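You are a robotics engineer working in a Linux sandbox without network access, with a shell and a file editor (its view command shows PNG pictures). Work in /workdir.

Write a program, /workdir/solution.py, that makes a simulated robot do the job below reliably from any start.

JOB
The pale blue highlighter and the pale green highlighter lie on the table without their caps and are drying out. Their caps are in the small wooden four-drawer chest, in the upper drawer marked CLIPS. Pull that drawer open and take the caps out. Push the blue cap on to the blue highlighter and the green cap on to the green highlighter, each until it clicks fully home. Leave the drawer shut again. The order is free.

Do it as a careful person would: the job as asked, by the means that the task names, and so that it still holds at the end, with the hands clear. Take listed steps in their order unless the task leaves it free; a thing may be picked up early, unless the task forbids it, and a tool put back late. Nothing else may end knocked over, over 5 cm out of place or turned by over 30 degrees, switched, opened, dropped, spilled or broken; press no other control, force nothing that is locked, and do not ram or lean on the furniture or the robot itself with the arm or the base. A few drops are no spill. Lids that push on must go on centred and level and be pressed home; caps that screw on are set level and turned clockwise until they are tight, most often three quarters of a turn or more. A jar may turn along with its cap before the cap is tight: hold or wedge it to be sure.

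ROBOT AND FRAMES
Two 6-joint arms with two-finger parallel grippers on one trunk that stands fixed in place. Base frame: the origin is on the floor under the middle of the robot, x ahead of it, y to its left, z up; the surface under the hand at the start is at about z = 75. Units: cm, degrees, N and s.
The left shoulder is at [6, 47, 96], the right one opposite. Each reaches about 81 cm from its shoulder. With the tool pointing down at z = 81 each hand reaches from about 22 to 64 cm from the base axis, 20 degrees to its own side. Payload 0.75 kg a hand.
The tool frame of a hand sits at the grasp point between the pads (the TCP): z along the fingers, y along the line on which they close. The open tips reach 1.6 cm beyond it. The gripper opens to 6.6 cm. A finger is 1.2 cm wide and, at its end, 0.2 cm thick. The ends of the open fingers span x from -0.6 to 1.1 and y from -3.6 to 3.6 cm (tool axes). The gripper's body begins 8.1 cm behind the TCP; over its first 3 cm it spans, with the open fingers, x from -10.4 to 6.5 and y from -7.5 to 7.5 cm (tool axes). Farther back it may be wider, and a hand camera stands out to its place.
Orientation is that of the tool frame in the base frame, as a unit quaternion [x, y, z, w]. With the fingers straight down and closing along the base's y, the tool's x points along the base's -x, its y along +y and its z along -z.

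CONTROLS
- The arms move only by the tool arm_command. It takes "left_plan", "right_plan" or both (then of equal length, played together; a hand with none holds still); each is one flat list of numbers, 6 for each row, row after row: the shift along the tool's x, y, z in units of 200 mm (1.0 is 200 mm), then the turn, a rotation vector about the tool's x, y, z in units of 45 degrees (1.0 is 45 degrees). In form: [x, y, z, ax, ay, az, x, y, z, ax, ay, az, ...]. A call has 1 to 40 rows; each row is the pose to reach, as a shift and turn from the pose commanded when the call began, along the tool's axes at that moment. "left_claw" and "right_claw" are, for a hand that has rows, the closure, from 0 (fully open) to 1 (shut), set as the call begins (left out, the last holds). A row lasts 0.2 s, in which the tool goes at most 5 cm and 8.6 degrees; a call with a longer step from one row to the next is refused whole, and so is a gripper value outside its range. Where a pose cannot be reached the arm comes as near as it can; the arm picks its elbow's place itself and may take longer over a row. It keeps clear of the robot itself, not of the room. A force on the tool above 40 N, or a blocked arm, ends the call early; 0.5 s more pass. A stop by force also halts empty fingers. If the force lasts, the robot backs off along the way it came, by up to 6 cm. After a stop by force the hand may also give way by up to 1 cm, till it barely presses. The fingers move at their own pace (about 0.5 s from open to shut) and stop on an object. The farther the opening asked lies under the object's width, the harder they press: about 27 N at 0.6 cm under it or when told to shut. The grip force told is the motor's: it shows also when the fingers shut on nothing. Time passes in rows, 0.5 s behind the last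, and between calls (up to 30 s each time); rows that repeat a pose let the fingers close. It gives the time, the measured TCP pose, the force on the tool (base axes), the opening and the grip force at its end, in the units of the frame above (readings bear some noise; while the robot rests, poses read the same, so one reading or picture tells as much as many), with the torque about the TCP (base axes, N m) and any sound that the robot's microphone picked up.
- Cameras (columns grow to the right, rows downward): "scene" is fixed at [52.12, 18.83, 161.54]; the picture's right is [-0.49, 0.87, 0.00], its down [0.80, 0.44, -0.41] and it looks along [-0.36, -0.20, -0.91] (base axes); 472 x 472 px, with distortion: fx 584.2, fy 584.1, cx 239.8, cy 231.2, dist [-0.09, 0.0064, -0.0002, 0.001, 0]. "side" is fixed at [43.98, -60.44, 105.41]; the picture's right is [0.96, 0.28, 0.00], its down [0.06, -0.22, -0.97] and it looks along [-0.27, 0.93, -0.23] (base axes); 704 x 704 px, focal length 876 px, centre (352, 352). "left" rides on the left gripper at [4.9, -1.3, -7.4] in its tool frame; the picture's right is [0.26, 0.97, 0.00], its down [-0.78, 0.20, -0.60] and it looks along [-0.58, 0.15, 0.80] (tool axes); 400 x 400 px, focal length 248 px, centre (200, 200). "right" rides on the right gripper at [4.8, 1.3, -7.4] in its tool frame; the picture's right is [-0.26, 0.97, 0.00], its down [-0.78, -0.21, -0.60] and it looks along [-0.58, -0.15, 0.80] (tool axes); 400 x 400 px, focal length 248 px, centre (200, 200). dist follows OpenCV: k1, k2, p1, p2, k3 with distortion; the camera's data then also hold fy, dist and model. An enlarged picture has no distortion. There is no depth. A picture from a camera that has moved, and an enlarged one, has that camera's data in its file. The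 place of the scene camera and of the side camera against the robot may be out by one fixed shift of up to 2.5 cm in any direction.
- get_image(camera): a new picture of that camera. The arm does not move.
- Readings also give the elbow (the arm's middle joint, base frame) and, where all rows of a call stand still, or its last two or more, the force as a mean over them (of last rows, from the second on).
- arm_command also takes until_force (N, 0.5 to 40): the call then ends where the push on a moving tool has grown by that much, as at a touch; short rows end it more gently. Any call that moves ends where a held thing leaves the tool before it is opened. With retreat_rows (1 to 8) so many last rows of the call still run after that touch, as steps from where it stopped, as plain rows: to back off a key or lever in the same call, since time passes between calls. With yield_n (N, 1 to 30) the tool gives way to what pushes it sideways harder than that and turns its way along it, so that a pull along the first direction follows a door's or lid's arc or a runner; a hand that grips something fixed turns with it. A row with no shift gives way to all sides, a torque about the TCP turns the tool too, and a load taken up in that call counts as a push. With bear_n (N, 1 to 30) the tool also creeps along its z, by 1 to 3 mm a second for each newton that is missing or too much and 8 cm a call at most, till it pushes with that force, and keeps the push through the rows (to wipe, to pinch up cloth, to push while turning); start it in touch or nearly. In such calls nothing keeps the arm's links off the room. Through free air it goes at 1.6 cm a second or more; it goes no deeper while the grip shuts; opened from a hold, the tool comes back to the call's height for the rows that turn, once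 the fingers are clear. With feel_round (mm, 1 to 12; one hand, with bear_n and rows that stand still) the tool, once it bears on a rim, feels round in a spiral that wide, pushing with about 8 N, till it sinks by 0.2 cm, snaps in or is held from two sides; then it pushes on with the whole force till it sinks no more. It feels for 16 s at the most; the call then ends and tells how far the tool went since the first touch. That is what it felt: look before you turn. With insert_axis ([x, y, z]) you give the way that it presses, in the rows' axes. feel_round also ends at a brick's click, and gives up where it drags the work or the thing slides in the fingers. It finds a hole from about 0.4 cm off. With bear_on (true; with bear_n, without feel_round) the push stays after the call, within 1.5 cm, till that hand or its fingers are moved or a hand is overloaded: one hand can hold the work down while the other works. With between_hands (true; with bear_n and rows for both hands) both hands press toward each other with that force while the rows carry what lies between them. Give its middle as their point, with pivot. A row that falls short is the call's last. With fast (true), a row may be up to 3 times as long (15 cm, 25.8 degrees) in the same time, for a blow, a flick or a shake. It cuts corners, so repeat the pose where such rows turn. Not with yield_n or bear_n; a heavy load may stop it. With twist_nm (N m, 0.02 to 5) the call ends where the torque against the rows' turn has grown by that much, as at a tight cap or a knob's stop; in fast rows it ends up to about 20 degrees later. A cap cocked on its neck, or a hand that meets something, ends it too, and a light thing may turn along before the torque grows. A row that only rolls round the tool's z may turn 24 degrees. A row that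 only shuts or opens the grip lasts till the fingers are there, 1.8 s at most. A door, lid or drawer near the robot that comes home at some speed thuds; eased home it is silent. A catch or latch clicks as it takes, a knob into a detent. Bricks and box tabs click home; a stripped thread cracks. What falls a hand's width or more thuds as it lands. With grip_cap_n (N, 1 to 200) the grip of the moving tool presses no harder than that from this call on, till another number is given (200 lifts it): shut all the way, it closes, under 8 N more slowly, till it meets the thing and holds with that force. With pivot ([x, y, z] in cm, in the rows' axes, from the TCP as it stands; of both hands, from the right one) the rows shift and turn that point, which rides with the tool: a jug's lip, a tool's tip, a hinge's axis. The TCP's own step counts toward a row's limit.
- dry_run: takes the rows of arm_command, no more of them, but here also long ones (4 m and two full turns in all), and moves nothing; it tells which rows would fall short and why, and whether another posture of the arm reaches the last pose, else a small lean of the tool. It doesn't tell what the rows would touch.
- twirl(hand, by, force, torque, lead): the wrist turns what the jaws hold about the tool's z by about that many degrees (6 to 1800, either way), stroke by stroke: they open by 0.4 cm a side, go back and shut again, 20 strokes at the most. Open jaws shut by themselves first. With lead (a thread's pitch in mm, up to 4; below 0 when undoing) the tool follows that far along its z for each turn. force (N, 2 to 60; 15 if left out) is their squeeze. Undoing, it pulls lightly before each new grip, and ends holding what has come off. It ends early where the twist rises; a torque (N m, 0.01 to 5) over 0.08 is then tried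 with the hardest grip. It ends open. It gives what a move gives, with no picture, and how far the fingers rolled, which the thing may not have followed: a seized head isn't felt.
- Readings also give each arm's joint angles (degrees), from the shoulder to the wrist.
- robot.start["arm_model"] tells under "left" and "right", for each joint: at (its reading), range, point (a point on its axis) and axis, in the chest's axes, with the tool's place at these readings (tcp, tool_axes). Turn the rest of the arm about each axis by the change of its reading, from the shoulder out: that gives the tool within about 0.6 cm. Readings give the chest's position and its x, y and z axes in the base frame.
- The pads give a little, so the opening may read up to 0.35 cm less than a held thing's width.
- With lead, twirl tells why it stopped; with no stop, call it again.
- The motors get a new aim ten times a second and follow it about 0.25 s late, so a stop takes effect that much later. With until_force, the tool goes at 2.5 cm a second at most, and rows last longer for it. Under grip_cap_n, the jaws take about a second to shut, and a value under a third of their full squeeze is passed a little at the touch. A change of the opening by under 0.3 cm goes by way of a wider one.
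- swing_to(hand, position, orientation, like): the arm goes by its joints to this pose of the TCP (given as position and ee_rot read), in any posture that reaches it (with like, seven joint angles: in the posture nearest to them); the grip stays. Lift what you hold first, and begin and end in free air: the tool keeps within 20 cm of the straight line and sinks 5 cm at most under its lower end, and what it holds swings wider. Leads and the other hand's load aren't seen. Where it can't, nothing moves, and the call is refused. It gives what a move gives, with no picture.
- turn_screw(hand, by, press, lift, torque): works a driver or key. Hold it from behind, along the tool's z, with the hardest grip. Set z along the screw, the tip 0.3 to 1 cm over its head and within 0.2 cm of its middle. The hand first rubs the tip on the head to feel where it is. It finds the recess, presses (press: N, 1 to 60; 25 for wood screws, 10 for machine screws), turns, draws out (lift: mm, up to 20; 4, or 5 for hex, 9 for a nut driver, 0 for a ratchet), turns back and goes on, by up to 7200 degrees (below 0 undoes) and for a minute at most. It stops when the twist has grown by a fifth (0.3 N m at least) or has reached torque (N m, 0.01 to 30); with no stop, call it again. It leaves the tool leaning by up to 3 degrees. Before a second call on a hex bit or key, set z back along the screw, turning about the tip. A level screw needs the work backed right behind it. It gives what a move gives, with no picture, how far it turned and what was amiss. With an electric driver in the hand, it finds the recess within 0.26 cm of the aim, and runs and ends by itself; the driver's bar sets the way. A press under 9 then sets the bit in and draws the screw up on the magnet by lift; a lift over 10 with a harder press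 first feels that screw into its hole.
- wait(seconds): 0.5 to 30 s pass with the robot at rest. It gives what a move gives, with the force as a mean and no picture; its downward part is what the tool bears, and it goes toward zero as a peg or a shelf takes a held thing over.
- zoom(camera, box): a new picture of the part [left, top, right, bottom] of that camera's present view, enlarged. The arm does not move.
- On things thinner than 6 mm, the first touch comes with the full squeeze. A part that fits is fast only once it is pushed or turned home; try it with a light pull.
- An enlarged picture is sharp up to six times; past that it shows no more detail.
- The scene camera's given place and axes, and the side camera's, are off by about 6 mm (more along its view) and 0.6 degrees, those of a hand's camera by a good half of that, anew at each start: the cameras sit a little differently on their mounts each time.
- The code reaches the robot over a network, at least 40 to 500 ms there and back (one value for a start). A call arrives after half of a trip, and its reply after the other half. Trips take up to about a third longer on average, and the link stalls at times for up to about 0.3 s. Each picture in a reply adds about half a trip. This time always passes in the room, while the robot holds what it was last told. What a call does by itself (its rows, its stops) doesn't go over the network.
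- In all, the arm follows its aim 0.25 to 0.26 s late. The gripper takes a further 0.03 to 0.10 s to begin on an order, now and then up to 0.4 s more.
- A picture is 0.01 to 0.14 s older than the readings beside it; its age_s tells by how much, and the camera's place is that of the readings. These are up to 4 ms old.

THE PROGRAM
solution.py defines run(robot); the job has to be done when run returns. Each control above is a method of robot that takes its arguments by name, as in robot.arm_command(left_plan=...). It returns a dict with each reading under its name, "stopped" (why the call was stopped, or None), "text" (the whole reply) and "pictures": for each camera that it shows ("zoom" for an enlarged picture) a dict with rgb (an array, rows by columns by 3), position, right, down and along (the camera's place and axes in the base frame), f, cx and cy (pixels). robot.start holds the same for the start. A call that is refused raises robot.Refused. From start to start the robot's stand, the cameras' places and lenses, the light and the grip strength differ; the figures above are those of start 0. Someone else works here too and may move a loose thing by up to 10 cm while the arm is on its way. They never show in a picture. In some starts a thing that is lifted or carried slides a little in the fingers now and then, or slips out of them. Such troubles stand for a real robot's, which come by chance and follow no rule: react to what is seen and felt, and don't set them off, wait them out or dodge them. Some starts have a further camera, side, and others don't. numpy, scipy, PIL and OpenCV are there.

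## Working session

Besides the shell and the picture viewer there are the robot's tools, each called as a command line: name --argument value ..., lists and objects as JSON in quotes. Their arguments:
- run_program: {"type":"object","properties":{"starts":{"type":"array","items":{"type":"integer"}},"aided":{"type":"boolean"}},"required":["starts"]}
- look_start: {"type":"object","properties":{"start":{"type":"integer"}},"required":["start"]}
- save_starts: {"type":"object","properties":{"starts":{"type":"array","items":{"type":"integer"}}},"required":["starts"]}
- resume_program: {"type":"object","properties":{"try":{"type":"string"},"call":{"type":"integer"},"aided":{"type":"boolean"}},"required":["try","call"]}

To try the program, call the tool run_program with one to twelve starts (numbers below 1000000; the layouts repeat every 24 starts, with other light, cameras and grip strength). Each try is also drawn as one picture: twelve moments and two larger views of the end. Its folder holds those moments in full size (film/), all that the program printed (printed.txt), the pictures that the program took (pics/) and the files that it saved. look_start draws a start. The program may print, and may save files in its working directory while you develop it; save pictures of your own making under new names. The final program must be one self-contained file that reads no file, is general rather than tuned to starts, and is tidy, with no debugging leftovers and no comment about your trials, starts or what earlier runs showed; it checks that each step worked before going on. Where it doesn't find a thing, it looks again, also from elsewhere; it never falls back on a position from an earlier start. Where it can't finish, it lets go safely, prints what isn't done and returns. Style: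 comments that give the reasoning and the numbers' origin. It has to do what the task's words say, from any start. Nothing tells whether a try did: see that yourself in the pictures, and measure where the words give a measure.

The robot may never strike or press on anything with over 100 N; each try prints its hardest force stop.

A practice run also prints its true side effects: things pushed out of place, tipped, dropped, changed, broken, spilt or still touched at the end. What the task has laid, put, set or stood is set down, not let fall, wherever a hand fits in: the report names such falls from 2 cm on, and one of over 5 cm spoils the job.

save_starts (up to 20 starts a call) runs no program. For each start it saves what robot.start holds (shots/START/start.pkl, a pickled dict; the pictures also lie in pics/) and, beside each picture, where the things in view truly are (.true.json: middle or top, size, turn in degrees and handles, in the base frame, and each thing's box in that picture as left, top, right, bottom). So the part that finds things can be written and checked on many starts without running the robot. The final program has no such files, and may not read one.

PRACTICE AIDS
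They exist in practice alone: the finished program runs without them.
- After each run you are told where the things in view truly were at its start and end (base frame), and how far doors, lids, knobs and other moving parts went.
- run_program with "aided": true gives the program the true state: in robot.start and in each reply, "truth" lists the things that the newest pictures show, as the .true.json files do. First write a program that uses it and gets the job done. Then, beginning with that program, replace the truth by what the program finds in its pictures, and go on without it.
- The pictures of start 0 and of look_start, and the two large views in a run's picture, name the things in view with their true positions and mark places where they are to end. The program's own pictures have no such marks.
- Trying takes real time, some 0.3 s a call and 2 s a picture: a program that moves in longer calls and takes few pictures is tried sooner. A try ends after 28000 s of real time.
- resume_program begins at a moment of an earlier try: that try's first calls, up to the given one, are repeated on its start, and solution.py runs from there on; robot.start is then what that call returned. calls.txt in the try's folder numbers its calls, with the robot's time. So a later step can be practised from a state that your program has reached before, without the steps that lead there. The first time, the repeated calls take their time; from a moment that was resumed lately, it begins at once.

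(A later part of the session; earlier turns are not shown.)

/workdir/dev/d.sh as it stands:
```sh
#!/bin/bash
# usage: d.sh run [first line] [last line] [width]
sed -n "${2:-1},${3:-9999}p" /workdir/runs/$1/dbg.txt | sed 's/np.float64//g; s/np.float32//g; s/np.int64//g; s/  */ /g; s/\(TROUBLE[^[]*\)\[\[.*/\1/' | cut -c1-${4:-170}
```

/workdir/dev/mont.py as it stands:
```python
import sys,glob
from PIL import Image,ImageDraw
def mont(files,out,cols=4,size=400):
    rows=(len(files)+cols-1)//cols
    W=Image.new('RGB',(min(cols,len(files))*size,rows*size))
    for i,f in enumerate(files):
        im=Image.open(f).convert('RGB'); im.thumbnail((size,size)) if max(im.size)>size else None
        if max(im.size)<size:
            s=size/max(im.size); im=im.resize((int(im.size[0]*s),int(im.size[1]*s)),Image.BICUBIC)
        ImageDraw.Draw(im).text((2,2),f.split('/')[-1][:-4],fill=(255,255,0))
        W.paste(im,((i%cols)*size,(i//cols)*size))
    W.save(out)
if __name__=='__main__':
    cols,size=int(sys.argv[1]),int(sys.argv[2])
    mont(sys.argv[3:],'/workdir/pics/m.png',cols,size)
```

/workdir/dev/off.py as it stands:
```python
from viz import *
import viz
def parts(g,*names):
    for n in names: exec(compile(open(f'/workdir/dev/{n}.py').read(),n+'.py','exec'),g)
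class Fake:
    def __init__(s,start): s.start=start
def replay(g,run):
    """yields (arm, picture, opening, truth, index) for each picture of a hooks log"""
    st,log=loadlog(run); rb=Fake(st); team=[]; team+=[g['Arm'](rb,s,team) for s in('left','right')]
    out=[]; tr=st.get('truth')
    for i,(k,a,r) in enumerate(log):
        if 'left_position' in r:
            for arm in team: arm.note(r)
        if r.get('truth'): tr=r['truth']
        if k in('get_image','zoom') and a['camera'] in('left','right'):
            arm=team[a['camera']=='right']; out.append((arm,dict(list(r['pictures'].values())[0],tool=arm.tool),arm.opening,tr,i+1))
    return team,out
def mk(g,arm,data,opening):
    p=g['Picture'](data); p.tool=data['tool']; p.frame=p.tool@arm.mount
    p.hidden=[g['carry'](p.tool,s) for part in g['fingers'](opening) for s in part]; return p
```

```bash
cd /workdir; sed -n 351,700p dev/p6_task.py; cat dev/hooks.py dev/inj.py dev/rp.py
```

```text
            dbg("shut", arm.opening)
            if not 0.9 < arm.opening < (WIDE if opening < CAP_LENGTH else CAP_LENGTH) + 0.02:
                arm.grip(opening)
                raise Trouble("the fingers missed it")
        except Trouble:
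            arm.move(moved(arm.tool, way * 8))
            raise
        self.held[arm] = thing.shape, squared(inverse(arm.tool) @ thing.frame)

    def pick(self, arm, thing, others, grip, opening):
        self.put_back(arm)
        if not thing.high or arm is self.right:
            self.park(self.other(arm))
        self.travel(arm, moved(thing.frame @ grip, Z * 9), max(opening, 4.5))
        self.close_on(arm, thing, [carry(other.frame, other.shape[0]) for other in others], grip, opening, Z, 2 if thing.high else 4)
        self.origins[arm] = self.holding(arm)
        if thing.shape is PEN:
            self.homes.setdefault(self.colour, self.origins[arm])
        arm.move(moved(arm.tool, Z * (7 if thing.high else 3)), 1.0)
        self.check_hands()

    def put_down(self, arm, place):
        """Lowers what the hand holds at the place, given as the thing's own frame, till it rests, and lets go."""
        self.park(self.other(arm))
        self.travel(arm, moved(place @ inverse(self.held[arm][1]), Z * 3.5))
        self.see_held(arm)
        arm.move(moved(place @ inverse(self.held[arm][1]), Z * 2), 0.8)
        top = arm.tool[2, 3]
        for depth in np.arange(0.6, 5, 0.6):  # the arm gives 1 cm to 5 N, so the touch shows as a lag, and is light
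            arm.push(-Z * 0.6, 0.3)
            self.check_hands()
            if top - arm.tool[2, 3] < depth - 0.5:
                break
        dbg("put", depth, difference(self.holding(arm), place))
        arm.push(Z * 0.5)
        if self.held.pop(arm)[0] is CAP:
            self.strays[self.colour] = place[:3, 3]
        arm.grip(arm.opening + 1.5)
        arm.move(moved(arm.tool, Z * 9))

    def put_back(self, arm):
        """Frees the hand: a pen goes where it lay, a cap to a free place on the table."""
        if arm in self.held:
            shape, frame = self.held[arm]
            thing = Thing(shape, self.origins[arm])
            self.put_down(arm, (next(self.free_places(arm, thing, inverse(frame)), thing) if shape is CAP else thing).frame)

    def see_held(self, arm):
        """Finds how the thing sits in the fingers now: it may have slid or pivoted between the pads."""
        shape, frame = self.held[arm]
        picture = arm.look(carry(self.holding(arm), box((-2, 2), (-1.5, 1.5), (-4, CAP_LENGTH + 1))))
        self.check_hands()
        sight = CloseSight(picture, shape)
        guesses = [arm.tool @ pose(TIP, turn(Y * pitch)) @ pose(-TIP) @ frame for pitch in range(-18, 19, 3)]
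        guesses = [self.holding(arm), sight.sweep(guesses, arm.tool[:3, :3], (1.3, 0.07, 1.3), (0.06, 0.06, 0.06))]
        same, slid = (Fit([sight], lambda x, guess=guess: [nudged(guess, x)], [0.3, 0.1, 0.3, 2, 5, 2], (6, 4, 3, 3)) for guess in guesses)
        fit = slid if slid.share[0] > same.share[0] + 0.03 else same
        show(fit, "held"); dbg("held", arm.side, difference(inverse(arm.tool) @ fit.frames[0], frame), same.share, slid.share, fit.seen)
        if fit.share[0] > 0.6:
            self.held[arm] = shape, inverse(arm.tool) @ fit.frames[0]

    # ------------------------------------------------------------ bringing the hands together

    def plan_meeting(self, cap):
        """The frame for what the right hand holds, and the turn about it of a cap that sits so in the left hand.

        Both cameras are to look down on the joint, so that it shows lit and against the bare table; and it is to be
        as low, and as far from the table's edge, as room and reach allow.
        """
        pen = self.held[self.right][1]
        obstacles, points = self.obstacles() + [table(TABLE)], hand_points(WIDE)
        spins = [180 - heading(carry(inverse(frame), arm.mount[:3, 3] * (1, 0, 1))) for arm, frame in ((self.right, pen), (self.left, cap))]
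        half_turns = round((spins[1] - spins[0]) / 180)  # the cap fits both ways round
        spin, twist = (sum(spins) - 180 * half_turns) / 2, turn(Z * 180 * half_turns)
        options = []
        for x, y, height in box((-1, -4, -7, -10), (-22, -25, -28, -31), (11, 13, 15, 17, 20, 23)):
            place = self.on_table(x, y, height)
            for yaw, rise, _ in box((-20, -10, 0, 10), (15, 25, 35), (0,)):
                frame = pose(place, turn(Z * (90 + yaw)) @ turn(Y * (90 - rise)) @ turn(Z * spin))
                tools = [frame @ inverse(pen)] + [frame @ pose(Z * gap, twist) @ inverse(cap) for gap in (2, 6)]
                views = [place - carry(tool, arm.mount[:3, 3]) for arm, tool in zip((self.right, self.left), tools)]
                behind = [place + view * height / max(-view[2], 1) for view in views]
                apart = min(4, room([pose()], behind, [other.bounds for other in self.others]))
                options.append((height - apart + 0.6 * abs(x + 2) + 0.05 * (abs(yaw) + abs(rise - 20)) + 2 * self.whim(), frame, tools, (x, y, height, yaw, rise, apart)))
        for _, frame, (right, *lefts), what in sorted(options, key=lambda option: option[0]):
            if (room(lefts + [right], points, obstacles) > 2.5 and room(lefts, points, hand_boxes(right)) > 0
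                    and self.right.reaches(right, 0.5) and self.left.reaches(lefts[0], 1) and self.left.reaches(lefts[1], 0.5)):
                dbg("meet", np.array(what))
                return frame, twist
        raise Trouble("the hands cannot be brought together")

    def meet(self, cap, opening=None):
        """Brings the left hand, in which a cap sits or is to sit so, to 7 cm before what the right hand holds."""
        left, right = self.team
        self.see_held(right)
        frame, self.twist = self.plan_meeting(cap)
        if room([left.tool], hand_points(left.opening), hand_boxes(frame @ inverse(self.held[right][1]))) < 3:
            self.park(left)
        self.travel(right, frame @ inverse(self.held[right][1]))
        self.travel(left, moved(self.holding(right) @ pose(Z * 7, self.twist), Z * 4) @ inverse(cap), opening)
        for arm in self.team:
            if arm in self.held:
                self.see_held(arm)
        self.greet()

    def fingers_of(self, arm, bridge):
        return [carry(bridge @ arm.tool, solid) for part in fingers(arm.opening) for solid in part]

    def greet(self):
        """Finds what the right hand holds in the left camera, and so the bridge: what turns the right arm's readings
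        into the left's. It is seen nearly end on, so the fingers round it help to tell how far off it is."""
        left, right = self.team
        shape, frame = self.held[right][0], self.holding(right)
        picture = left.look(carry(frame, box((-4, 4), (-4, 4), (-6, NOSE + 2))))
        if left in self.held:
            picture = picture.without([carry(self.holding(left), CAP[0])])
        ends, roots = ([carry(inverse(self.held[right][1]), solid) for solid in part] for part in fingers(right.opening))
        sight = CloseSight(picture, shape + ends)
        guess = sight.sweep([frame], toward(picture, frame[:3, 3]), (4, 4, 3), (0.2, 0.2, 1.5))
        axes = toward(picture, guess[:3, 3])
        guess = moved(guess, axes[:, 2] * ((frame - guess)[:3, 3] @ axes[:, 2]))
        guess = sight.sweep([nudged(guess, np.r_[0, 0, 0, lean]) for lean in grid((6, 6, 4), (3, 3, 4))], axes, (0.45, 0.45, 4), (0.09, 0.09, 0.5))
        sight = CloseSight(picture.without([carry(guess, root) for root in roots]), shape + ends)
        fit = Fit([sight], lambda x: [nudged(guess, x)], [0.5, 0.5, 0.5, 3, 3, 3], (6, 4, 3, 3))
        show(fit, "greet"); dbg("greet", difference(fit.frames[0], frame), fit.share, fit.seen)
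        if fit.share[0] < 0.5:
            raise Trouble("the left camera does not find what the right hand holds")
        self.bridge = fit.frames[0] @ inverse(frame)

    def take_cap(self, gap):
        """The left hand takes a cap, as if it stood, that the right hand holds or that hangs on its pen at that gap."""
        cap = Thing(CAP, self.bridge @ self.holding(self.right) @ pose(Z * gap, self.twist))
        self.close_on(self.left, cap, self.fingers_of(self.right, self.bridge), END_GRIP, 3.4, cap.frame[:3, 2], 1.5)
        return cap.frame[:3, 2]

    def hand_over(self):
        """Passes a cap that lay on its side from the right hand to the left."""
        left, right = self.team
        self.meet(inverse(END_GRIP), 3.4)
        axis = self.take_cap(0)
        self.origins[left] = pose(self.origins[right][:3, 3])
        del self.held[right]
        right.grip(3.0)
        left.move(moved(left.tool, axis * 6), 1.0)
        self.check_hands()

    # ------------------------------------------------------------ putting the cap on

    def see_joint(self, slack, again=True):
        """Fits pen and cap in both cameras at once; returns the cap's frame in the pen's."""
        left, right = self.team
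        left.rest()
        self.check_hands()
        pen, cap, bridge = self.holding(right), self.holding(left), self.bridge
        sights = []
        for arm, other, pen_here, cap_here, across in ((right, left, pen, inverse(bridge) @ cap, inverse(bridge)), (left, right, bridge @ pen, cap, bridge)):
            picture = arm.look(np.vstack([carry(pen_here, box((-1.5, 1.5), (-1.5, 1.5), (-4,))), carry(cap_here, box((-1, 1), (-1, 1), (CAP_LENGTH + 0.5,)))]))
            picture = picture.without(self.fingers_of(other, across))
            sights += [CloseSight(picture.without([carry(cap_here, CAP[0])]), PEN),
                       CloseSight(picture.without([carry(pen_here, solid) for solid in PEN[2:]]), CAP)]
        step = max(slack / 14, 0.04)
        shifts = grid([slack] * 3, [step] * 3)
        scores = sights[1].scores(inverse(bridge) @ cap, -shifts @ bridge[:3, :3], step) + sights[2].scores(bridge @ pen, shifts, step)
        bridge = pose(shifts[scores.argmax()]) @ bridge

        def parts(x):
            return nudged(pen, x[:6]), nudged(cap, x[6:12]), bridge @ nudged(pen, x[12:]) @ inverse(pen)

        def place(x):
            new_pen, new_cap, new_bridge = parts(x)
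            return [new_pen, inverse(new_bridge) @ new_cap, new_bridge @ new_pen, new_cap]

        fit = Fit(sights, place, [0.1, 0.05, 0.1, 1, 1, 1] * 2 + [0.3] * 3 + [min(4 * slack ** 1.5, 3)] * 3, (7, 5, 4, 3, 3))
        if fit.share[[0, 3]].min() < 0.62 and again:  # one of them has slid in its fingers
            show(fit, "joint"); dbg("TROUBLE slid?", fit.share)
            for arm in self.team:
                self.see_held(arm)
            return self.see_joint(max(slack, 1.0), False)
        if fit.share.min() < 0.4:
            show(fit, "joint"); dbg("TROUBLE lost", fit.share)
            raise Trouble("the cameras have lost sight of pen or cap")
        pen, cap, self.bridge = parts(fit.x)
        self.held = {right: (PEN, inverse(right.tool) @ pen), left: (CAP, inverse(left.tool) @ cap)}
        joint = inverse(self.bridge @ pen) @ cap
        show(fit, "joint"); dbg("joint", difference(joint, pose(axes=self.twist)), fit.share, fit.seen, "s", shifts[scores.argmax()], fit.x[15:], true_joint())
        return joint

    def cap_at(self, gap, shift=(0, 0, 0)):
        """The left hand's pose for the cap to be in line with the pen, that far from its shoulder."""
        return moved(self.bridge @ self.holding(self.right) @ pose(Z * gap, self.twist), shift) @ inverse(self.held[self.left][1])

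    def insert(self):
        """Brings the nib into the cap's mouth. The hole leaves it 0.3 cm of play the thin way and 0.2 the wide way."""
        # The right camera sees the cap only from near by; while the bridge is rough, it is safer under the nib.
        axis = (self.bridge @ self.holding(self.right))[:3, 2]
        self.left.move(self.cap_at(3.9, 1.3 * unit(axis * axis[2] - Z)), 1.0)
        self.see_joint(1.7)
        gap, slack = 3.3, 0.7
        for _ in range(16):
            for step in (NOSE + 0.1, NOSE - 0.2, gap) if gap < NOSE else (gap,):
                self.left.move(self.cap_at(step), 0.4)
                self.check_hands()
            x, y, z = self.see_joint(slack)[:3, 3]
            if z < NOSE - 0.4 and abs(x) < 0.4 and abs(y) < 0.4:
                return
            slack = 0.5
            if gap < NOSE:  # the nib has met the rim
                gap = NOSE + 0.7
            else:
                gap = NOSE - 0.7 if z < NOSE + 0.7 and abs(x) < 0.17 and abs(y) < 0.13 else NOSE + 0.4
        raise Trouble("the nib does not go into the cap")

    def press_home(self):
        """Both arms lean toward each other, so that the joint stays where it is, harder and harder till it snaps."""
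        left, right = self.team
        left.heard = ""
        for gap in (0.7, 0.1):
            left.move(self.cap_at(gap), 0.3)
            self.see_joint(0.5)
        cap, pen, aims = self.holding(left), self.holding(right), (left.aim, right.aim)
        strains = left.strain(-cap[:3, 2], cap[:3, 3]), right.strain(pen[:3, 2], pen[:3, 3])

        def bear(start, end):
            plans = [[moved(aim, *np.split(strain * force, 2)) for force in np.linspace(start, end, 7)[1:]] for aim, strain in zip(aims, strains)]
            stopped = left.play(plans[0], None, plans[1])["stopped"]
            left.rest()
            self.check_hands()
            if stopped:
                raise Trouble("the push was stopped")

        force = 0
        while not self.clicked():
            if force == 30:  # the robot itself stops at 40 N, and its reading of force is 10 N out
                bear(force, 0)
                raise Trouble("the cap does not click home")
            force += 6
            bear(force - 6, force)
        dbg("force", force)
        bear(force, force + 3)
        self.see_joint(0.3)
        bear(force + 3, force / 2)  # the cap comes off at a light pull, so some push stays till the fingers are open

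    def clicked(self):
        heard = self.left.heard
        return max(heard.rfind("snap"), heard.rfind("click")) > heard.rfind("pop")

    def join(self):
        left, right = self.team
        self.see_held(left)
        self.meet(self.held[left][1])
        axis, cap, pen = (self.bridge @ self.holding(right))[:3, 2], self.held[left][1], self.held[right][1]
        try:
            self.insert()
            self.press_home()
        except Trouble:
            engaged = carry(inverse(self.bridge @ right.tool @ pen), carry(left.tool @ cap, Z * 0))[2] < NOSE
            left.move(moved(left.tool, axis * 7), 1.0, None if left in self.held else 3.4)
            if engaged and right in self.held and left not in self.held:
                self.take_cap(0.8)
                left.move(moved(left.tool, axis * 7), 1.0)
            raise
        del self.held[left]
        left.grip(3.0)
        left.move(left.tool @ pose(-Z * 7))
        if not self.clicked():
            raise Trouble("the cap has come off again")
        self.held[right] = CAPPED, self.held[right][1]
        self.capped.add(self.colour)

    # ------------------------------------------------------------ the whole job

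    def prepare(self):
        self.calibrate(self.right, [pose((x, y, 101), hand_axes(0, lean)) for x, y, lean in ((38, -20, 12), (42, -28, 30), (34, -12, 45))])
        self.calibrate(self.left, [pose((x, y, 105), hand_axes(0, lean)) for x, y, lean in ((24, 16, 28), (30, 24, 40), (26, 6, 15))])

    def lay_back(self):
        """Lays the capped pen where it was found, and makes sure that it lies there with its cap on."""
        right, home = self.right, self.homes[self.colour]
        for _ in range(2):
            if right in self.held:
                origin = self.origins[right]  # it is to rest on the same facet as there
                self.put_down(right, pose(home[:3, 3], turn(Z * (heading(home[:3, 2]) - heading(origin[:3, 2]))) @ origin[:3, :3]))
            try:
                pen, others = self.find(CAPPED)
            except Trouble:
                self.capped.remove(self.colour)
                self.strays[self.colour] = home[:3, 3]
                raise
            dbg("laid", pen.middle - carry(home, middle_of(CAPPED)))
            if np.linalg.norm((pen.frame - home)[:2, 3]) < 3.5 and angle(pen.frame[:3, 2], home[:3, 2]) < 20:
                return
            grip = self.choose_grip(right, pen, others, False)
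            if not grip:
                return
            self.pick(right, pen, others, *grip)
        raise Trouble("the pen does not stay where it is laid")

    def do_pen(self):
        left, right = self.team
        self.check_hands()
        while self.colour not in self.capped:
            if right in self.held and self.held[right][0] is CAP:
                self.hand_over()
            elif right not in self.held and (left in self.held or self.colour not in self.strays):
                self.fetch(PEN)  # first, as a rule: it can wait low over the table, where a fall does no harm
            elif left not in self.held:
                self.fetch(CAP)
            else:
                self.join()
        self.lay_back()

    def free_hands(self):
        for arm in self.team:
            self.put_back(arm)

    def shut_drawer(self):
        if self.out > 0.3 or not self.views:
            self.slide_drawer(0)

    def persist(self, tries, step):
        """Whether the step worked out within so many tries. Each try begins from how things are then."""
        for self.setbacks in range(tries):
            try:
                if self.setbacks:
                    for arm in self.team:
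                        arm.relax()
                step()
                return True
            except Trouble as trouble:
                dbg("TROUBLE", trouble, [t["centre"] + [t["yaw"], t["tilt"]] for t in truth("highlighter") + truth("highlighter cap")])
                print(f"Setback: {trouble}.")
        return False

    def do(self):
        """Does the job, and returns what is left undone."""
        if self.persist(3, self.prepare) and self.persist(4, self.open_drawer):
            for self.colour in COLOURS:
                if not self.persist(10, self.do_pen) and not self.persist(3, self.free_hands):
                    break
        undone = [f"the {colour} highlighter is not capped" for colour in COLOURS if colour not in self.capped]
        if self.held:
            undone.append("no place was found to set down what is held")
        if self.out > 0.3 and not self.persist(4, self.shut_drawer):
            undone.append("the drawer is not shut")
        return undone


def run(robot):
    undone = Job(robot).do()
    print("Not done: " + "; ".join(undone) + "." if undone else "Both caps are on and the drawer is shut.")

# ======== development hooks
import pickle, sys, time, os
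np.set_printoptions(precision=2, suppress=True, linewidth=220)
LOG=[]; TRUTH={}; STATE={}; JOB=[]; SHAPES=[id(PEN),id(CAP),id(CAPPED)]
_job_init=Job.__init__
def _spy_job(self,robot): _job_init(self,robot); JOB[:]=[self]
Job.__init__=_spy_job
class Spy:
    def __init__(s,r): s._r=r; s.start=r.start; s.Refused=r.Refused; s.t=0; s.n=0; s._keep(r.start)
    def _keep(s,r):
        if r.get('truth'): TRUTH['now']=r['truth']
        if 'time' in r: s.t=r['time']
    def __getattr__(s,k):
        f=getattr(s._r,k)
        def g(**a):
            s.n+=1
            if JOB and k in('zoom','get_image'):
                j=JOB[0]; STATE[s.n]=dict(mounts=[a.mount for a in j.team],held={a.side:(SHAPES.index(id(v[0])),v[1]) for a,v in j.held.items()},bridge=j.bridge,twist=j.twist,chest=j.chest,out=j.out)
            r=f(**a); s._keep(r)
            LOG.append((k,a,{x:y for x,y in r.items()}))
            if r.get('stopped'): dbg('   STOP',r['stopped'])
            for key in r:
                if 'sound' in key or 'hear' in key: dbg('   SOUND',key,r[key])
            return r
        return g
def truth(name): return [t for t in TRUTH.get('now',[]) if t['name']==name]
def true_joint():
    P=[t for t in truth('highlighter') if t['centre'][2]>78]; C=[t for t in truth('highlighter cap') if t['tilt']>20 and t['centre'][2]>78]
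    if not P or not C: return ''
    def d(t): a,b=np.radians([t['yaw'],t['tilt']]); g=np.sign(np.sin(a)); return np.array([g*np.cos(a)*np.sin(b),g*np.sin(a)*np.sin(b),np.cos(b)])
    p,c=P[0],C[0]; z=d(p); z=z*np.sign(z[1]); w=d(c); w=w*np.sign(w[1]); y=unit(np.cross(Z,z)); x=np.cross(y,z)
    v=np.array(c['centre'])-1.8*w-np.array(p['centre'])-3.45*z
    return f"TRUE {np.array([v@x,v@y,v@z])} {p['yaw']:.0f}/{p['tilt']} {c['yaw']:.0f}/{c['tilt']}"
NF=[0]
_fit_init=Fit.__init__
def _spy_fit(self,sights,place,spread,reaches,start=None):
    _fit_init(self,sights,place,spread,reaches,start)
    self._dbg=(sights,place(np.zeros(len(spread)) if start is None else np.array(start,float)))
Fit.__init__=_spy_fit
def show(fit,name):
    sights,f0=fit._dbg; pics={}
    for s,a,b in zip(sights,f0,fit.frames):
        p=s.picture
        if id(p.rgb) not in pics:
            im=np.ascontiguousarray((255*(p.rgb[...,::-1]/255.)**.75).astype(np.uint8))
            pics[id(p.rgb)]=im
        im=pics[id(p.rgb)]
        pts,nr,fd,cl=s.edges(b,3); px=p.project(carry(b,pts)); ok=cl&(abs(((px-fd)*nr).sum(1))<1.5)
        for q,o in zip(px,ok): cv2.circle(im,(int(q[0]*8-4),int(q[1]*8-4)),5,(0,200,0) if o else (0,0,255),-1,cv2.LINE_AA,3)
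    os.makedirs('dbg',exist_ok=True)
    for im in pics.values():
        NF[0]+=1
        cv2.putText(im,f'{np.round(fit.share,2)} {fit.seen}',(3,im.shape[0]-6),0,.42,(0,255,255),1,cv2.LINE_AA)
        cv2.imwrite(f'dbg/{NF[0]:03d}_{name}.jpg',im,[1,90])
SPY=[None]
def dbg(*a):
    with open('dbg.txt','a') as f: print(f'[{SPY[0].n} t={SPY[0].t:.0f}]',*a,file=f)
_run=run
def run(robot):
    SPY[0]=Spy(robot)
    try: _run(SPY[0])
    except Exception as e:
        import traceback; dbg(traceback.format_exc()); print('CRASH',repr(e))
    finally: pickle.dump((robot.start,LOG),open('log.pkl','wb')); pickle.dump(STATE,open('state.pkl','wb'))

# ======== practice only: lets the cap or the pen go at chosen moments, to exercise the recovery
def _inject(name, arm_side, when=1):
    old = getattr(Job, name); count = [0]
    def new(self, *a, **k):
        count[0] += 1
        arm = getattr(self, arm_side)
        if count[0] == when and arm in self.held:
            dbg("TROUBLE (practice drop)", name); arm.grip(3.0); arm.grip(0); arm.grip(0); self.check_hands()
        return old(self, *a, **k)
    setattr(Job, name, new)
"""replays a hooks log: pictures are served in order, arm readings follow"""
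from off import *
import os,shutil
def setup(G,run,*extra):
    parts(G,'p0_geom','p1_fit','p2_shapes','p3_arm','p4_find','p5_plan','p6_task',*extra); G.setdefault('run',None); parts(G,'hooks')
    st,log=loadlog(run); os.makedirs('/tmp/rp',exist_ok=True); os.chdir('/tmp/rp'); shutil.rmtree('dbg',ignore_errors=True)
    class Rb:
        start=st; n=0
        def seek(s,n):
            for k,a,r in log[:n-1]:
                if 'left_position' in r:
                    for arm in j.team: arm.note(r)
            s.n=n-1
            f=f'/workdir/runs/{run}/state.pkl'
            if os.path.exists(f):
                S=pickle.load(open(f,'rb')); t=S[min(k for k in S if k>=n)]
                for a,m in zip(j.team,t['mounts']): a.mount=m
                j.held={a:([G['PEN'],G['CAP'],G['CAPPED']][t['held'][a.side][0]],t['held'][a.side][1]) for a in j.team if a.side in t['held']}
                j.bridge,j.twist,j.chest,j.out=t['bridge'],t['twist'],t['chest'],t['out']
        def _pic(s,camera,**kw):
            while not(log[s.n][0] in('zoom','get_image') and log[s.n][1]['camera']==camera): s.n+=1
            r=log[s.n][2]; s.n+=1
            if r.get('truth'): G['TRUTH']['now']=r['truth']
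            d=list(r['pictures'].values())[0]; return {'pictures':{'zoom':d,camera:d}}
        zoom=get_image=_pic
        def wait(s,**k): return {}
    rb=Rb(); j=G['Job'](rb); G['dbg']=lambda *a: print(rb.n,' '.join(' '.join(map(str,a)).split()))
    return j,rb,log
```

```bash
cd /workdir; dev/d.sh 024_start1 | grep -v "travel" | sed -n '55,200p' | cut -c1-190; ls runs/024_start1/dbg | tr '\n' ' '
```

```text
[145 t=190] put 2.4 [ 0.09 -0.28 0.04 0.2 -0.16 0.1 ]
[151 t=197] table right 1 False [27.73 -9.22 76.38] [-0.02 1. 0.01] 1.0 64 0.08
[151 t=197] table right 4 False [37.55 -9.43 76.37] [-0.03 1. 0.01] 1.0 52 -0.13
[151 t=197] laid [-0.13 -1.28 0.26]
[154 t=202] table right 1 False [27.76 -9.18 76.37] [-0.02 1. 0.01] 1.0 63 0.09
[154 t=202] table right 4 False [37.58 -9.41 76.34] [-0.03 1. 0.01] 1.0 54 -0.14
[154 t=202] grip right (((0.0), (30.0), (0.0)), (0.76)) 3.4
[157 t=206] track [37.85 -8.69 77.09] 0.92 86 -0.12
[157 t=206] miss [ 0.17 0.58 -8.52 -0.83 0.35 -0.12]
[160 t=210] track [37.88 -8.92 76.24] 0.98 131 -0.11
[160 t=210] miss [ 0.29 -0.2 -5.63 1.95 -0.56 -0.28]
[163 t=213] track [37.94 -8.88 76.12] 0.94 159 -0.12
[163 t=213] miss [ 0.06 -0.11 -2.58 1.82 0.11 -0.34]
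[166 t=216] track [37.98 -8.88 76.08] 0.94 157 -0.12
[166 t=216] miss [ 0. 0.02 -0.05 1.4 -0.06 0.27]
[167 t=218] shut 1.38
[171 t=221] chest [31.57 16.78 73.29 -3.29 4.26 5.16] 10.95 0.89
[172 t=221] cap [ 7.31 -3.97 10.25] [0.06 0.06 1. ] 0.98 -0.19
[173 t=221] examine [29.86 6.68 83.44] [0.04 0.08 1. ] 134 [0.53]
[176 t=226] held right [-0.08 0.03 0.08 1.21 -1.19 0.83] [0.9] [0.9] [308]
[182 t=234] put 3.0 [-0.13 0.24 -0.04 0.57 -0.27 -0.24]
[188 t=243] table right 1 False [27.73 -9.23 76.35] [-0.02 1. 0.01] 1.0 63 0.09
[188 t=243] table right 4 False [37.43 -9.22 76.34] [-0.02 1. 0.01] 1.0 53 -0.14
[191 t=248] table right 1 False [27.67 -9.06 76.38] [-0.02 1. 0.01] 1.0 66 0.07
[194 t=252] table right 4 False [37.52 -9.43 76.21] [-0.02 1. 0. ] 0.98 52 -0.14
[200 t=266] table right 1 False [28.06 -9.04 76.27] [-0.02 1. -0.02] 1.0 59 0.1
[206 t=278] chest [32.2 19.25 72.86 -0.24 3.55 6.44] 11.02 0.82
[209 t=282] chest [32.77 19.23 73.07 -0.53 3.06 6.91] 11.03 0.95
[212 t=285] chest [33.01 19.15 73.24 -0.65 2.93 7.32] 11.03 0.98
[215 t=288] chest [33.23 19.15 73.32 -0.73 2.76 7.73] 11.02 0.93
[219 t=298] slid [10.66 1.01 -0.06 -0.27 0.68 -0.52] 1.14
[223 t=302] chest [33.11 18.26 73.47 -1.69 3.54 6.62] 0.0 0.93
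[226 t=308] table left 1 False [28.71 -8.04 75.64] [-0.08 1. -0.02] 1.0 31 0.05
[226 t=308] table left 4 False [37.68 -6.26 75.94] [-0.09 1. 0.01] 1.0 21 -0.09
[229 t=312] TROUBLE the green cap was not found 
[234 t=318] table right 1 False [27.81 -9.25 76.35] [-0.02 1. 0.01] 1.0 59 0.06
[234 t=318] table right 4 False [37.55 -9.22 76.42] [-0.02 1. 0. ] 1.0 53 -0.14
[234 t=318] grip right (((0.0), (30.0), (0.0)), (0.72)) 3.4
[237 t=323] track [37.77 -8.51 76.94] 0.92 91 -0.1
[237 t=323] miss [ 0.35 1.05 -7.92 0.28 -0.16 0.42]
[240 t=326] track [37.76 -8.71 76.18] 0.98 131 -0.11
[240 t=326] miss [ 0.22 -0.2 -5.45 1.97 -0.59 -0.27]
[243 t=329] track [37.81 -8.65 76.06] 0.96 157 -0.1
[243 t=329] miss [-0.2 -0.13 -2.73 0.94 0.44 0.36]
[246 t=332] track [37.84 -8.6 76.01] 0.96 159 -0.1
[246 t=332] miss [ 0.05 0.13 -0.06 1.05 0.1 -0.19]
[247 t=334] shut 1.38
[251 t=340] chest [33. 18.32 73.43 -1.53 3.47 6.38] -0.0 0.91
[254 t=343] chest [33.34 18.34 73.56 -1.44 3.13 6.75] -0.04 0.95
[257 t=346] chest [33.56 18.22 73.63 -1.7 3.11 7.13] -0.04 0.87
[260 t=349] chest [33.7 18.24 73.72 -1.66 2.85 7.2 ] -0.04 0.87
[264 t=359] slid [-10.98 -0.81 -0.03 0.86 -0.3 0.91] 1.14
[268 t=363] chest [32.86 19.56 72.97 -0.38 3.41 7.62] 11.08 0.81
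[271 t=370] chest [32.06 17.26 73.48 -1.76 4.03 6.41] 10.89 0.84
[272 t=370] cap [ 7.34 -3.98 10.17] [0.06 0.04 1. ] 0.82 -0.18
[273 t=370] examine [30.5 7.01 83.82] [0.06 0.05 1. ] 96 [0.71]
[273 t=370] grip left (((0.0), (25.0), (-13.0)), (0.2)) 3.4
[276 t=375] track [30.76 6.34 84.42] 0.64 189 -0.19
[276 t=375] miss [ 0.21 -0.79 -8.27 -0.76 0.34 -0.09]
[279 t=379] track [31.09 6.51 84.3 ] 0.69 226 -0.2
[279 t=379] miss [ 0.32 0.14 -4.98 -0.87 -0.3 -2.38]
[281 t=382] TROUBLE something is in the fingers' way 
[286 t=387] chest [31.8 17.47 73.55 -0.73 3.58 6.35] 9.95 0.92
[287 t=387] cap [ 7.32 -3.92 10.27] [0.07 0.03 1. ] 0.92 -0.12
[288 t=387] examine [31.15 7.09 83.26] [0.04 0.07 1. ] 136 [0.58]
[291 t=391] held right [-0.08 0.03 -0.05 1.45 -0.78 0.99] [0.93] [0.91] [310]
[295 t=398] put 1.7999999999999998 [-0.25 -0.14 0.01 -0.37 0.32 -0.18]
[301 t=405] table right 1 False [27.78 -9.22 76.35] [ 0.03 -1. -0. ] 1.0 62 0.09
[301 t=405] table right 4 False [37.24 -9.34 76.23] [-0.01 1. 0. ] 0.98 50 -0.14
[304 t=410] table right 1 False [27.64 -9.1 76.39] [-0.03 1. 0.01] 1.0 66 0.06
[307 t=414] table right 4 False [37.29 -9.55 76.17] [-0.01 1. 0. ] 0.98 51 -0.13
[313 t=427] table right 1 False [28.07 -9.04 76.25] [-0.03 1. -0.02] 1.0 58 0.1
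[313 t=427] table right 4 False [37.53 -9.1 76.12] [-0.01 1. -0.02] 1.0 48 -0.12
[316 t=434] table right 1 True [ 43.6 -65.94 75.62] [-1. -0.09 -0. ] 0.75 20 -0.12
[319 t=440] chest [32.54 19.41 72.98 -0.37 3.44 7.26] 10.21 0.81
[322 t=443] chest [33.1 19.43 73.14 -0.67 3.01 7.98] 10.21 0.96
[325 t=446] chest [33.37 19.32 73.26 -0.75 2.89 8.25] 10.21 0.97
[328 t=449] chest [33.53 19.25 73.36 -0.84 2.57 8.46] 10.21 0.92
[332 t=458] SOUND heard thud
[332 t=458] slid [ 9.72 0.85 -0.11 -0.63 0.55 -0.98] 1.2
[336 t=463] chest [33.3 18.22 73.5 -1.39 2.98 8.03] -0.13 0.91
[339 t=468] table left 1 False [28.79 -8.3 75.58] [-0.08 1. -0.03] 1.0 31 0.05
[339 t=468] table left 4 False [37.53 -6.16 75.97] [-0.08 1. -0.03] 0.95 22 -0.09
[342 t=472] TROUBLE the green cap was not found 
[347 t=478] table right 1 False [27.76 -9.26 76.31] [-0.02 1. 0.01] 1.0 54 0.06
[347 t=478] table right 4 False [37.28 -9.36 76.38] [-0.01 1. 0. ] 1.0 53 -0.13
[347 t=478] grip right (((0.0), (20.0), (0.0)), (0.8)) 3.4
[350 t=484] track [37.5 -8.75 76.76] 0.91 101 -0.1
[350 t=484] miss [ 0.57 0.85 -8.14 0.08 -0.54 -0.04]
[353 t=487] track [37.54 -9.07 76.2 ] 0.99 128 -0.1
[353 t=487] miss [-0.01 -0.38 -5.42 1.99 0.06 -0.73]
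[356 t=490] track [37.6 -9.05 76.04] 0.97 153 -0.14
[356 t=490] miss [-0.12 0.15 -2.46 2.51 -0.09 -0.4 ]
[359 t=492] track [37.62 -8.99 75.97] 0.96 161 -0.11
[359 t=492] miss [ 0.06 0.1 -0.08 2.17 -0.11 -0.26]
[360 t=494] shut 1.39
[364 t=501] chest [33.2 18.3 73.4 -1.44 3.07 7.82] -0.12 0.92
[367 t=504] chest [33.52 18.26 73.55 -1.43 2.77 8.25] -0.14 0.92
[370 t=507] chest [33.7 18.19 73.65 -1.54 2.51 8.56] -0.14 0.87
[373 t=511] chest [33.89 18.19 73.71 -1.7 2.43 8.62] -0.15 0.88
[377 t=521] slid [-11.01 -1.09 -0.05 0.77 -0.54 0.89] 1.14
[381 t=525] chest [34.98 21.66 71.07 -0.9 6.33 10.84] 9.56 0.87
[381 t=525] TROUBLE the drawer has not gone all the way 
[386 t=530] chest [31.82 17.88 71.69 -3.78 6.48 7.06] 9.5 0.59
[387 t=533] TROUBLE the chest is not where it was 
[404 t=558] TROUBLE no chest with an upper drawer marked CLIPS was found 
[421 t=586] TROUBLE no chest with an upper drawer marked CLIPS was found 
[438 t=613] TROUBLE no chest with an upper drawer marked CLIPS was found 
[455 t=640] TROUBLE no chest with an upper drawer marked CLIPS was found 
[472 t=667] TROUBLE no chest with an upper drawer marked CLIPS was found 
[476 t=674] held right [ 0.02 0.02 0.08 1.27 -0.73 0.39] [0.91] [0.9] [313]
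[478 t=678] put 0.6 [-0.03 0.12 2.04 0.5 -0.52 -0.18]
[496 t=709] TROUBLE no chest with an upper drawer marked CLIPS was found 
[513 t=736] TROUBLE no chest with an upper drawer marked CLIPS was found 
[530 t=763] TROUBLE no chest with an upper drawer marked CLIPS was found 
[547 t=791] TROUBLE no chest with an upper drawer marked CLIPS was found 
001_chest.jpg 002_chest.jpg 003_chest.jpg 004_chest.jpg 005_chest.jpg 006_chest.jpg 007_chest.jpg 008_chest.jpg 009_chest.jpg 010_chest.jpg 011_chest.jpg 012_chest.jpg 013_chest.jpg 014_chest.jpg 015_chest.jpg 016_chest.jpg 017_chest.jpg 018_chest.jpg 019_chest.jpg 020_chest.jpg 021_chest.jpg 022_pen.jpg 023_pen.jpg 024_track.jpg 025_track.jpg 026_track.jpg 027_track.jpg 028_chest.jpg 029_chest.jpg 030_chest.jpg 031_chest.jpg 032_chest.jpg 033_chest.jpg 034_cap.jpg 035_cap.jpg 036_examine.jpg 037_track.jpg 038_track.jpg 039_track.jpg 040_track.jpg 041_track.jpg 042_held.jpg 043_held.jpg 044_held.jpg 045_held.jpg 046_greet.jpg 047_joint.jpg 048_joint.jpg 049_joint.jpg 050_joint.jpg 051_joint.jpg 052_joint.jpg 053_joint.jpg 054_joint.jpg 055_joint.jpg 056_joint.jpg 057_joint.jpg 058_joint.jpg 059_joint.jpg 060_joint.jpg 061_joint.jpg 062_joint.jpg 063_joint.jpg 064_joint.jpg 065_held.jpg 066_pen.jpg 067_pen.jpg 068_pen.jpg 069_pen.jpg 070_track.jpg 071_track.jpg 072_track.jpg 073_track.jpg 074_chest.jpg 075_chest.jpg 076_chest.jpg 077_chest.jpg 078_chest.jpg 079_chest.jpg 080_cap.jpg 081_examine.jpg 082_held.jpg 083_pen.jpg 084_pen.jpg 085_pen.jpg 086_pen.jpg 087_pen.jpg 088_chest.jpg 089_chest.jpg 090_chest.jpg 091_chest.jpg 092_chest.jpg 093_chest.jpg 094_chest.jpg 095_chest.jpg 096_chest.jpg 097_chest.jpg 098_pen.jpg 099_pen.jpg 100_pen.jpg 101_pen.jpg 102_track.jpg 103_track.jpg 104_track.jpg 105_track.jpg 106_chest.jpg 107_chest.jpg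 108_chest.jpg 109_chest.jpg 110_chest.jpg 111_chest.jpg 112_chest.jpg 113_chest.jpg 114_chest.jpg 115_chest.jpg 116_chest.jpg 117_chest.jpg 118_chest.jpg 119_chest.jpg 120_chest.jpg 121_chest.jpg 122_chest.jpg 123_chest.jpg 124_chest.jpg 125_chest.jpg 126_chest.jpg 127_chest.jpg 128_chest.jpg 129_chest.jpg 130_chest.jpg 131_chest.jpg 132_cap.jpg 133_examine.jpg 134_track.jpg 135_track.jpg 136_chest.jpg 137_chest.jpg 138_chest.jpg 139_chest.jpg 140_chest.jpg 141_chest.jpg 142_cap.jpg 143_examine.jpg 144_held.jpg 145_pen.jpg 146_pen.jpg 147_pen.jpg 148_pen.jpg 149_pen.jpg 150_pen.jpg 151_pen.jpg 152_chest.jpg 153_chest.jpg 154_chest.jpg 155_chest.jpg 156_chest.jpg 157_chest.jpg 158_chest.jpg 159_chest.jpg 160_chest.jpg 161_chest.jpg 162_pen.jpg 163_pen.jpg 164_pen.jpg 165_pen.jpg 166_track.jpg 167_track.jpg 168_track.jpg 169_track.jpg 170_chest.jpg 171_chest.jpg 172_chest.jpg 173_chest.jpg 174_chest.jpg 175_chest.jpg 176_chest.jpg 177_chest.jpg 178_chest.jpg 179_chest.jpg 180_chest.jpg 181_chest.jpg 182_chest.jpg 183_chest.jpg 184_chest.jpg 185_chest.jpg 186_chest.jpg 187_chest.jpg 188_chest.jpg 189_chest.jpg 190_chest.jpg 191_chest.jpg 192_chest.jpg 193_chest.jpg 194_chest.jpg 195_chest.jpg 196_held.jpg 
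```

```bash
cd /workdir; D=runs/024_start1/dbg; python3 dev/mont.py 4 400 $D/035_cap.jpg $D/036_examine.jpg $D/080_cap.jpg $D/081_examine.jpg $D/132_cap.jpg $D/133_examine.jpg $D/134_track.jpg $D/135_track.jpg $D/142_cap.jpg $D/143_examine.jpg $D/175_chest.jpg $D/185_chest.jpg
```

```text
(no output)
```

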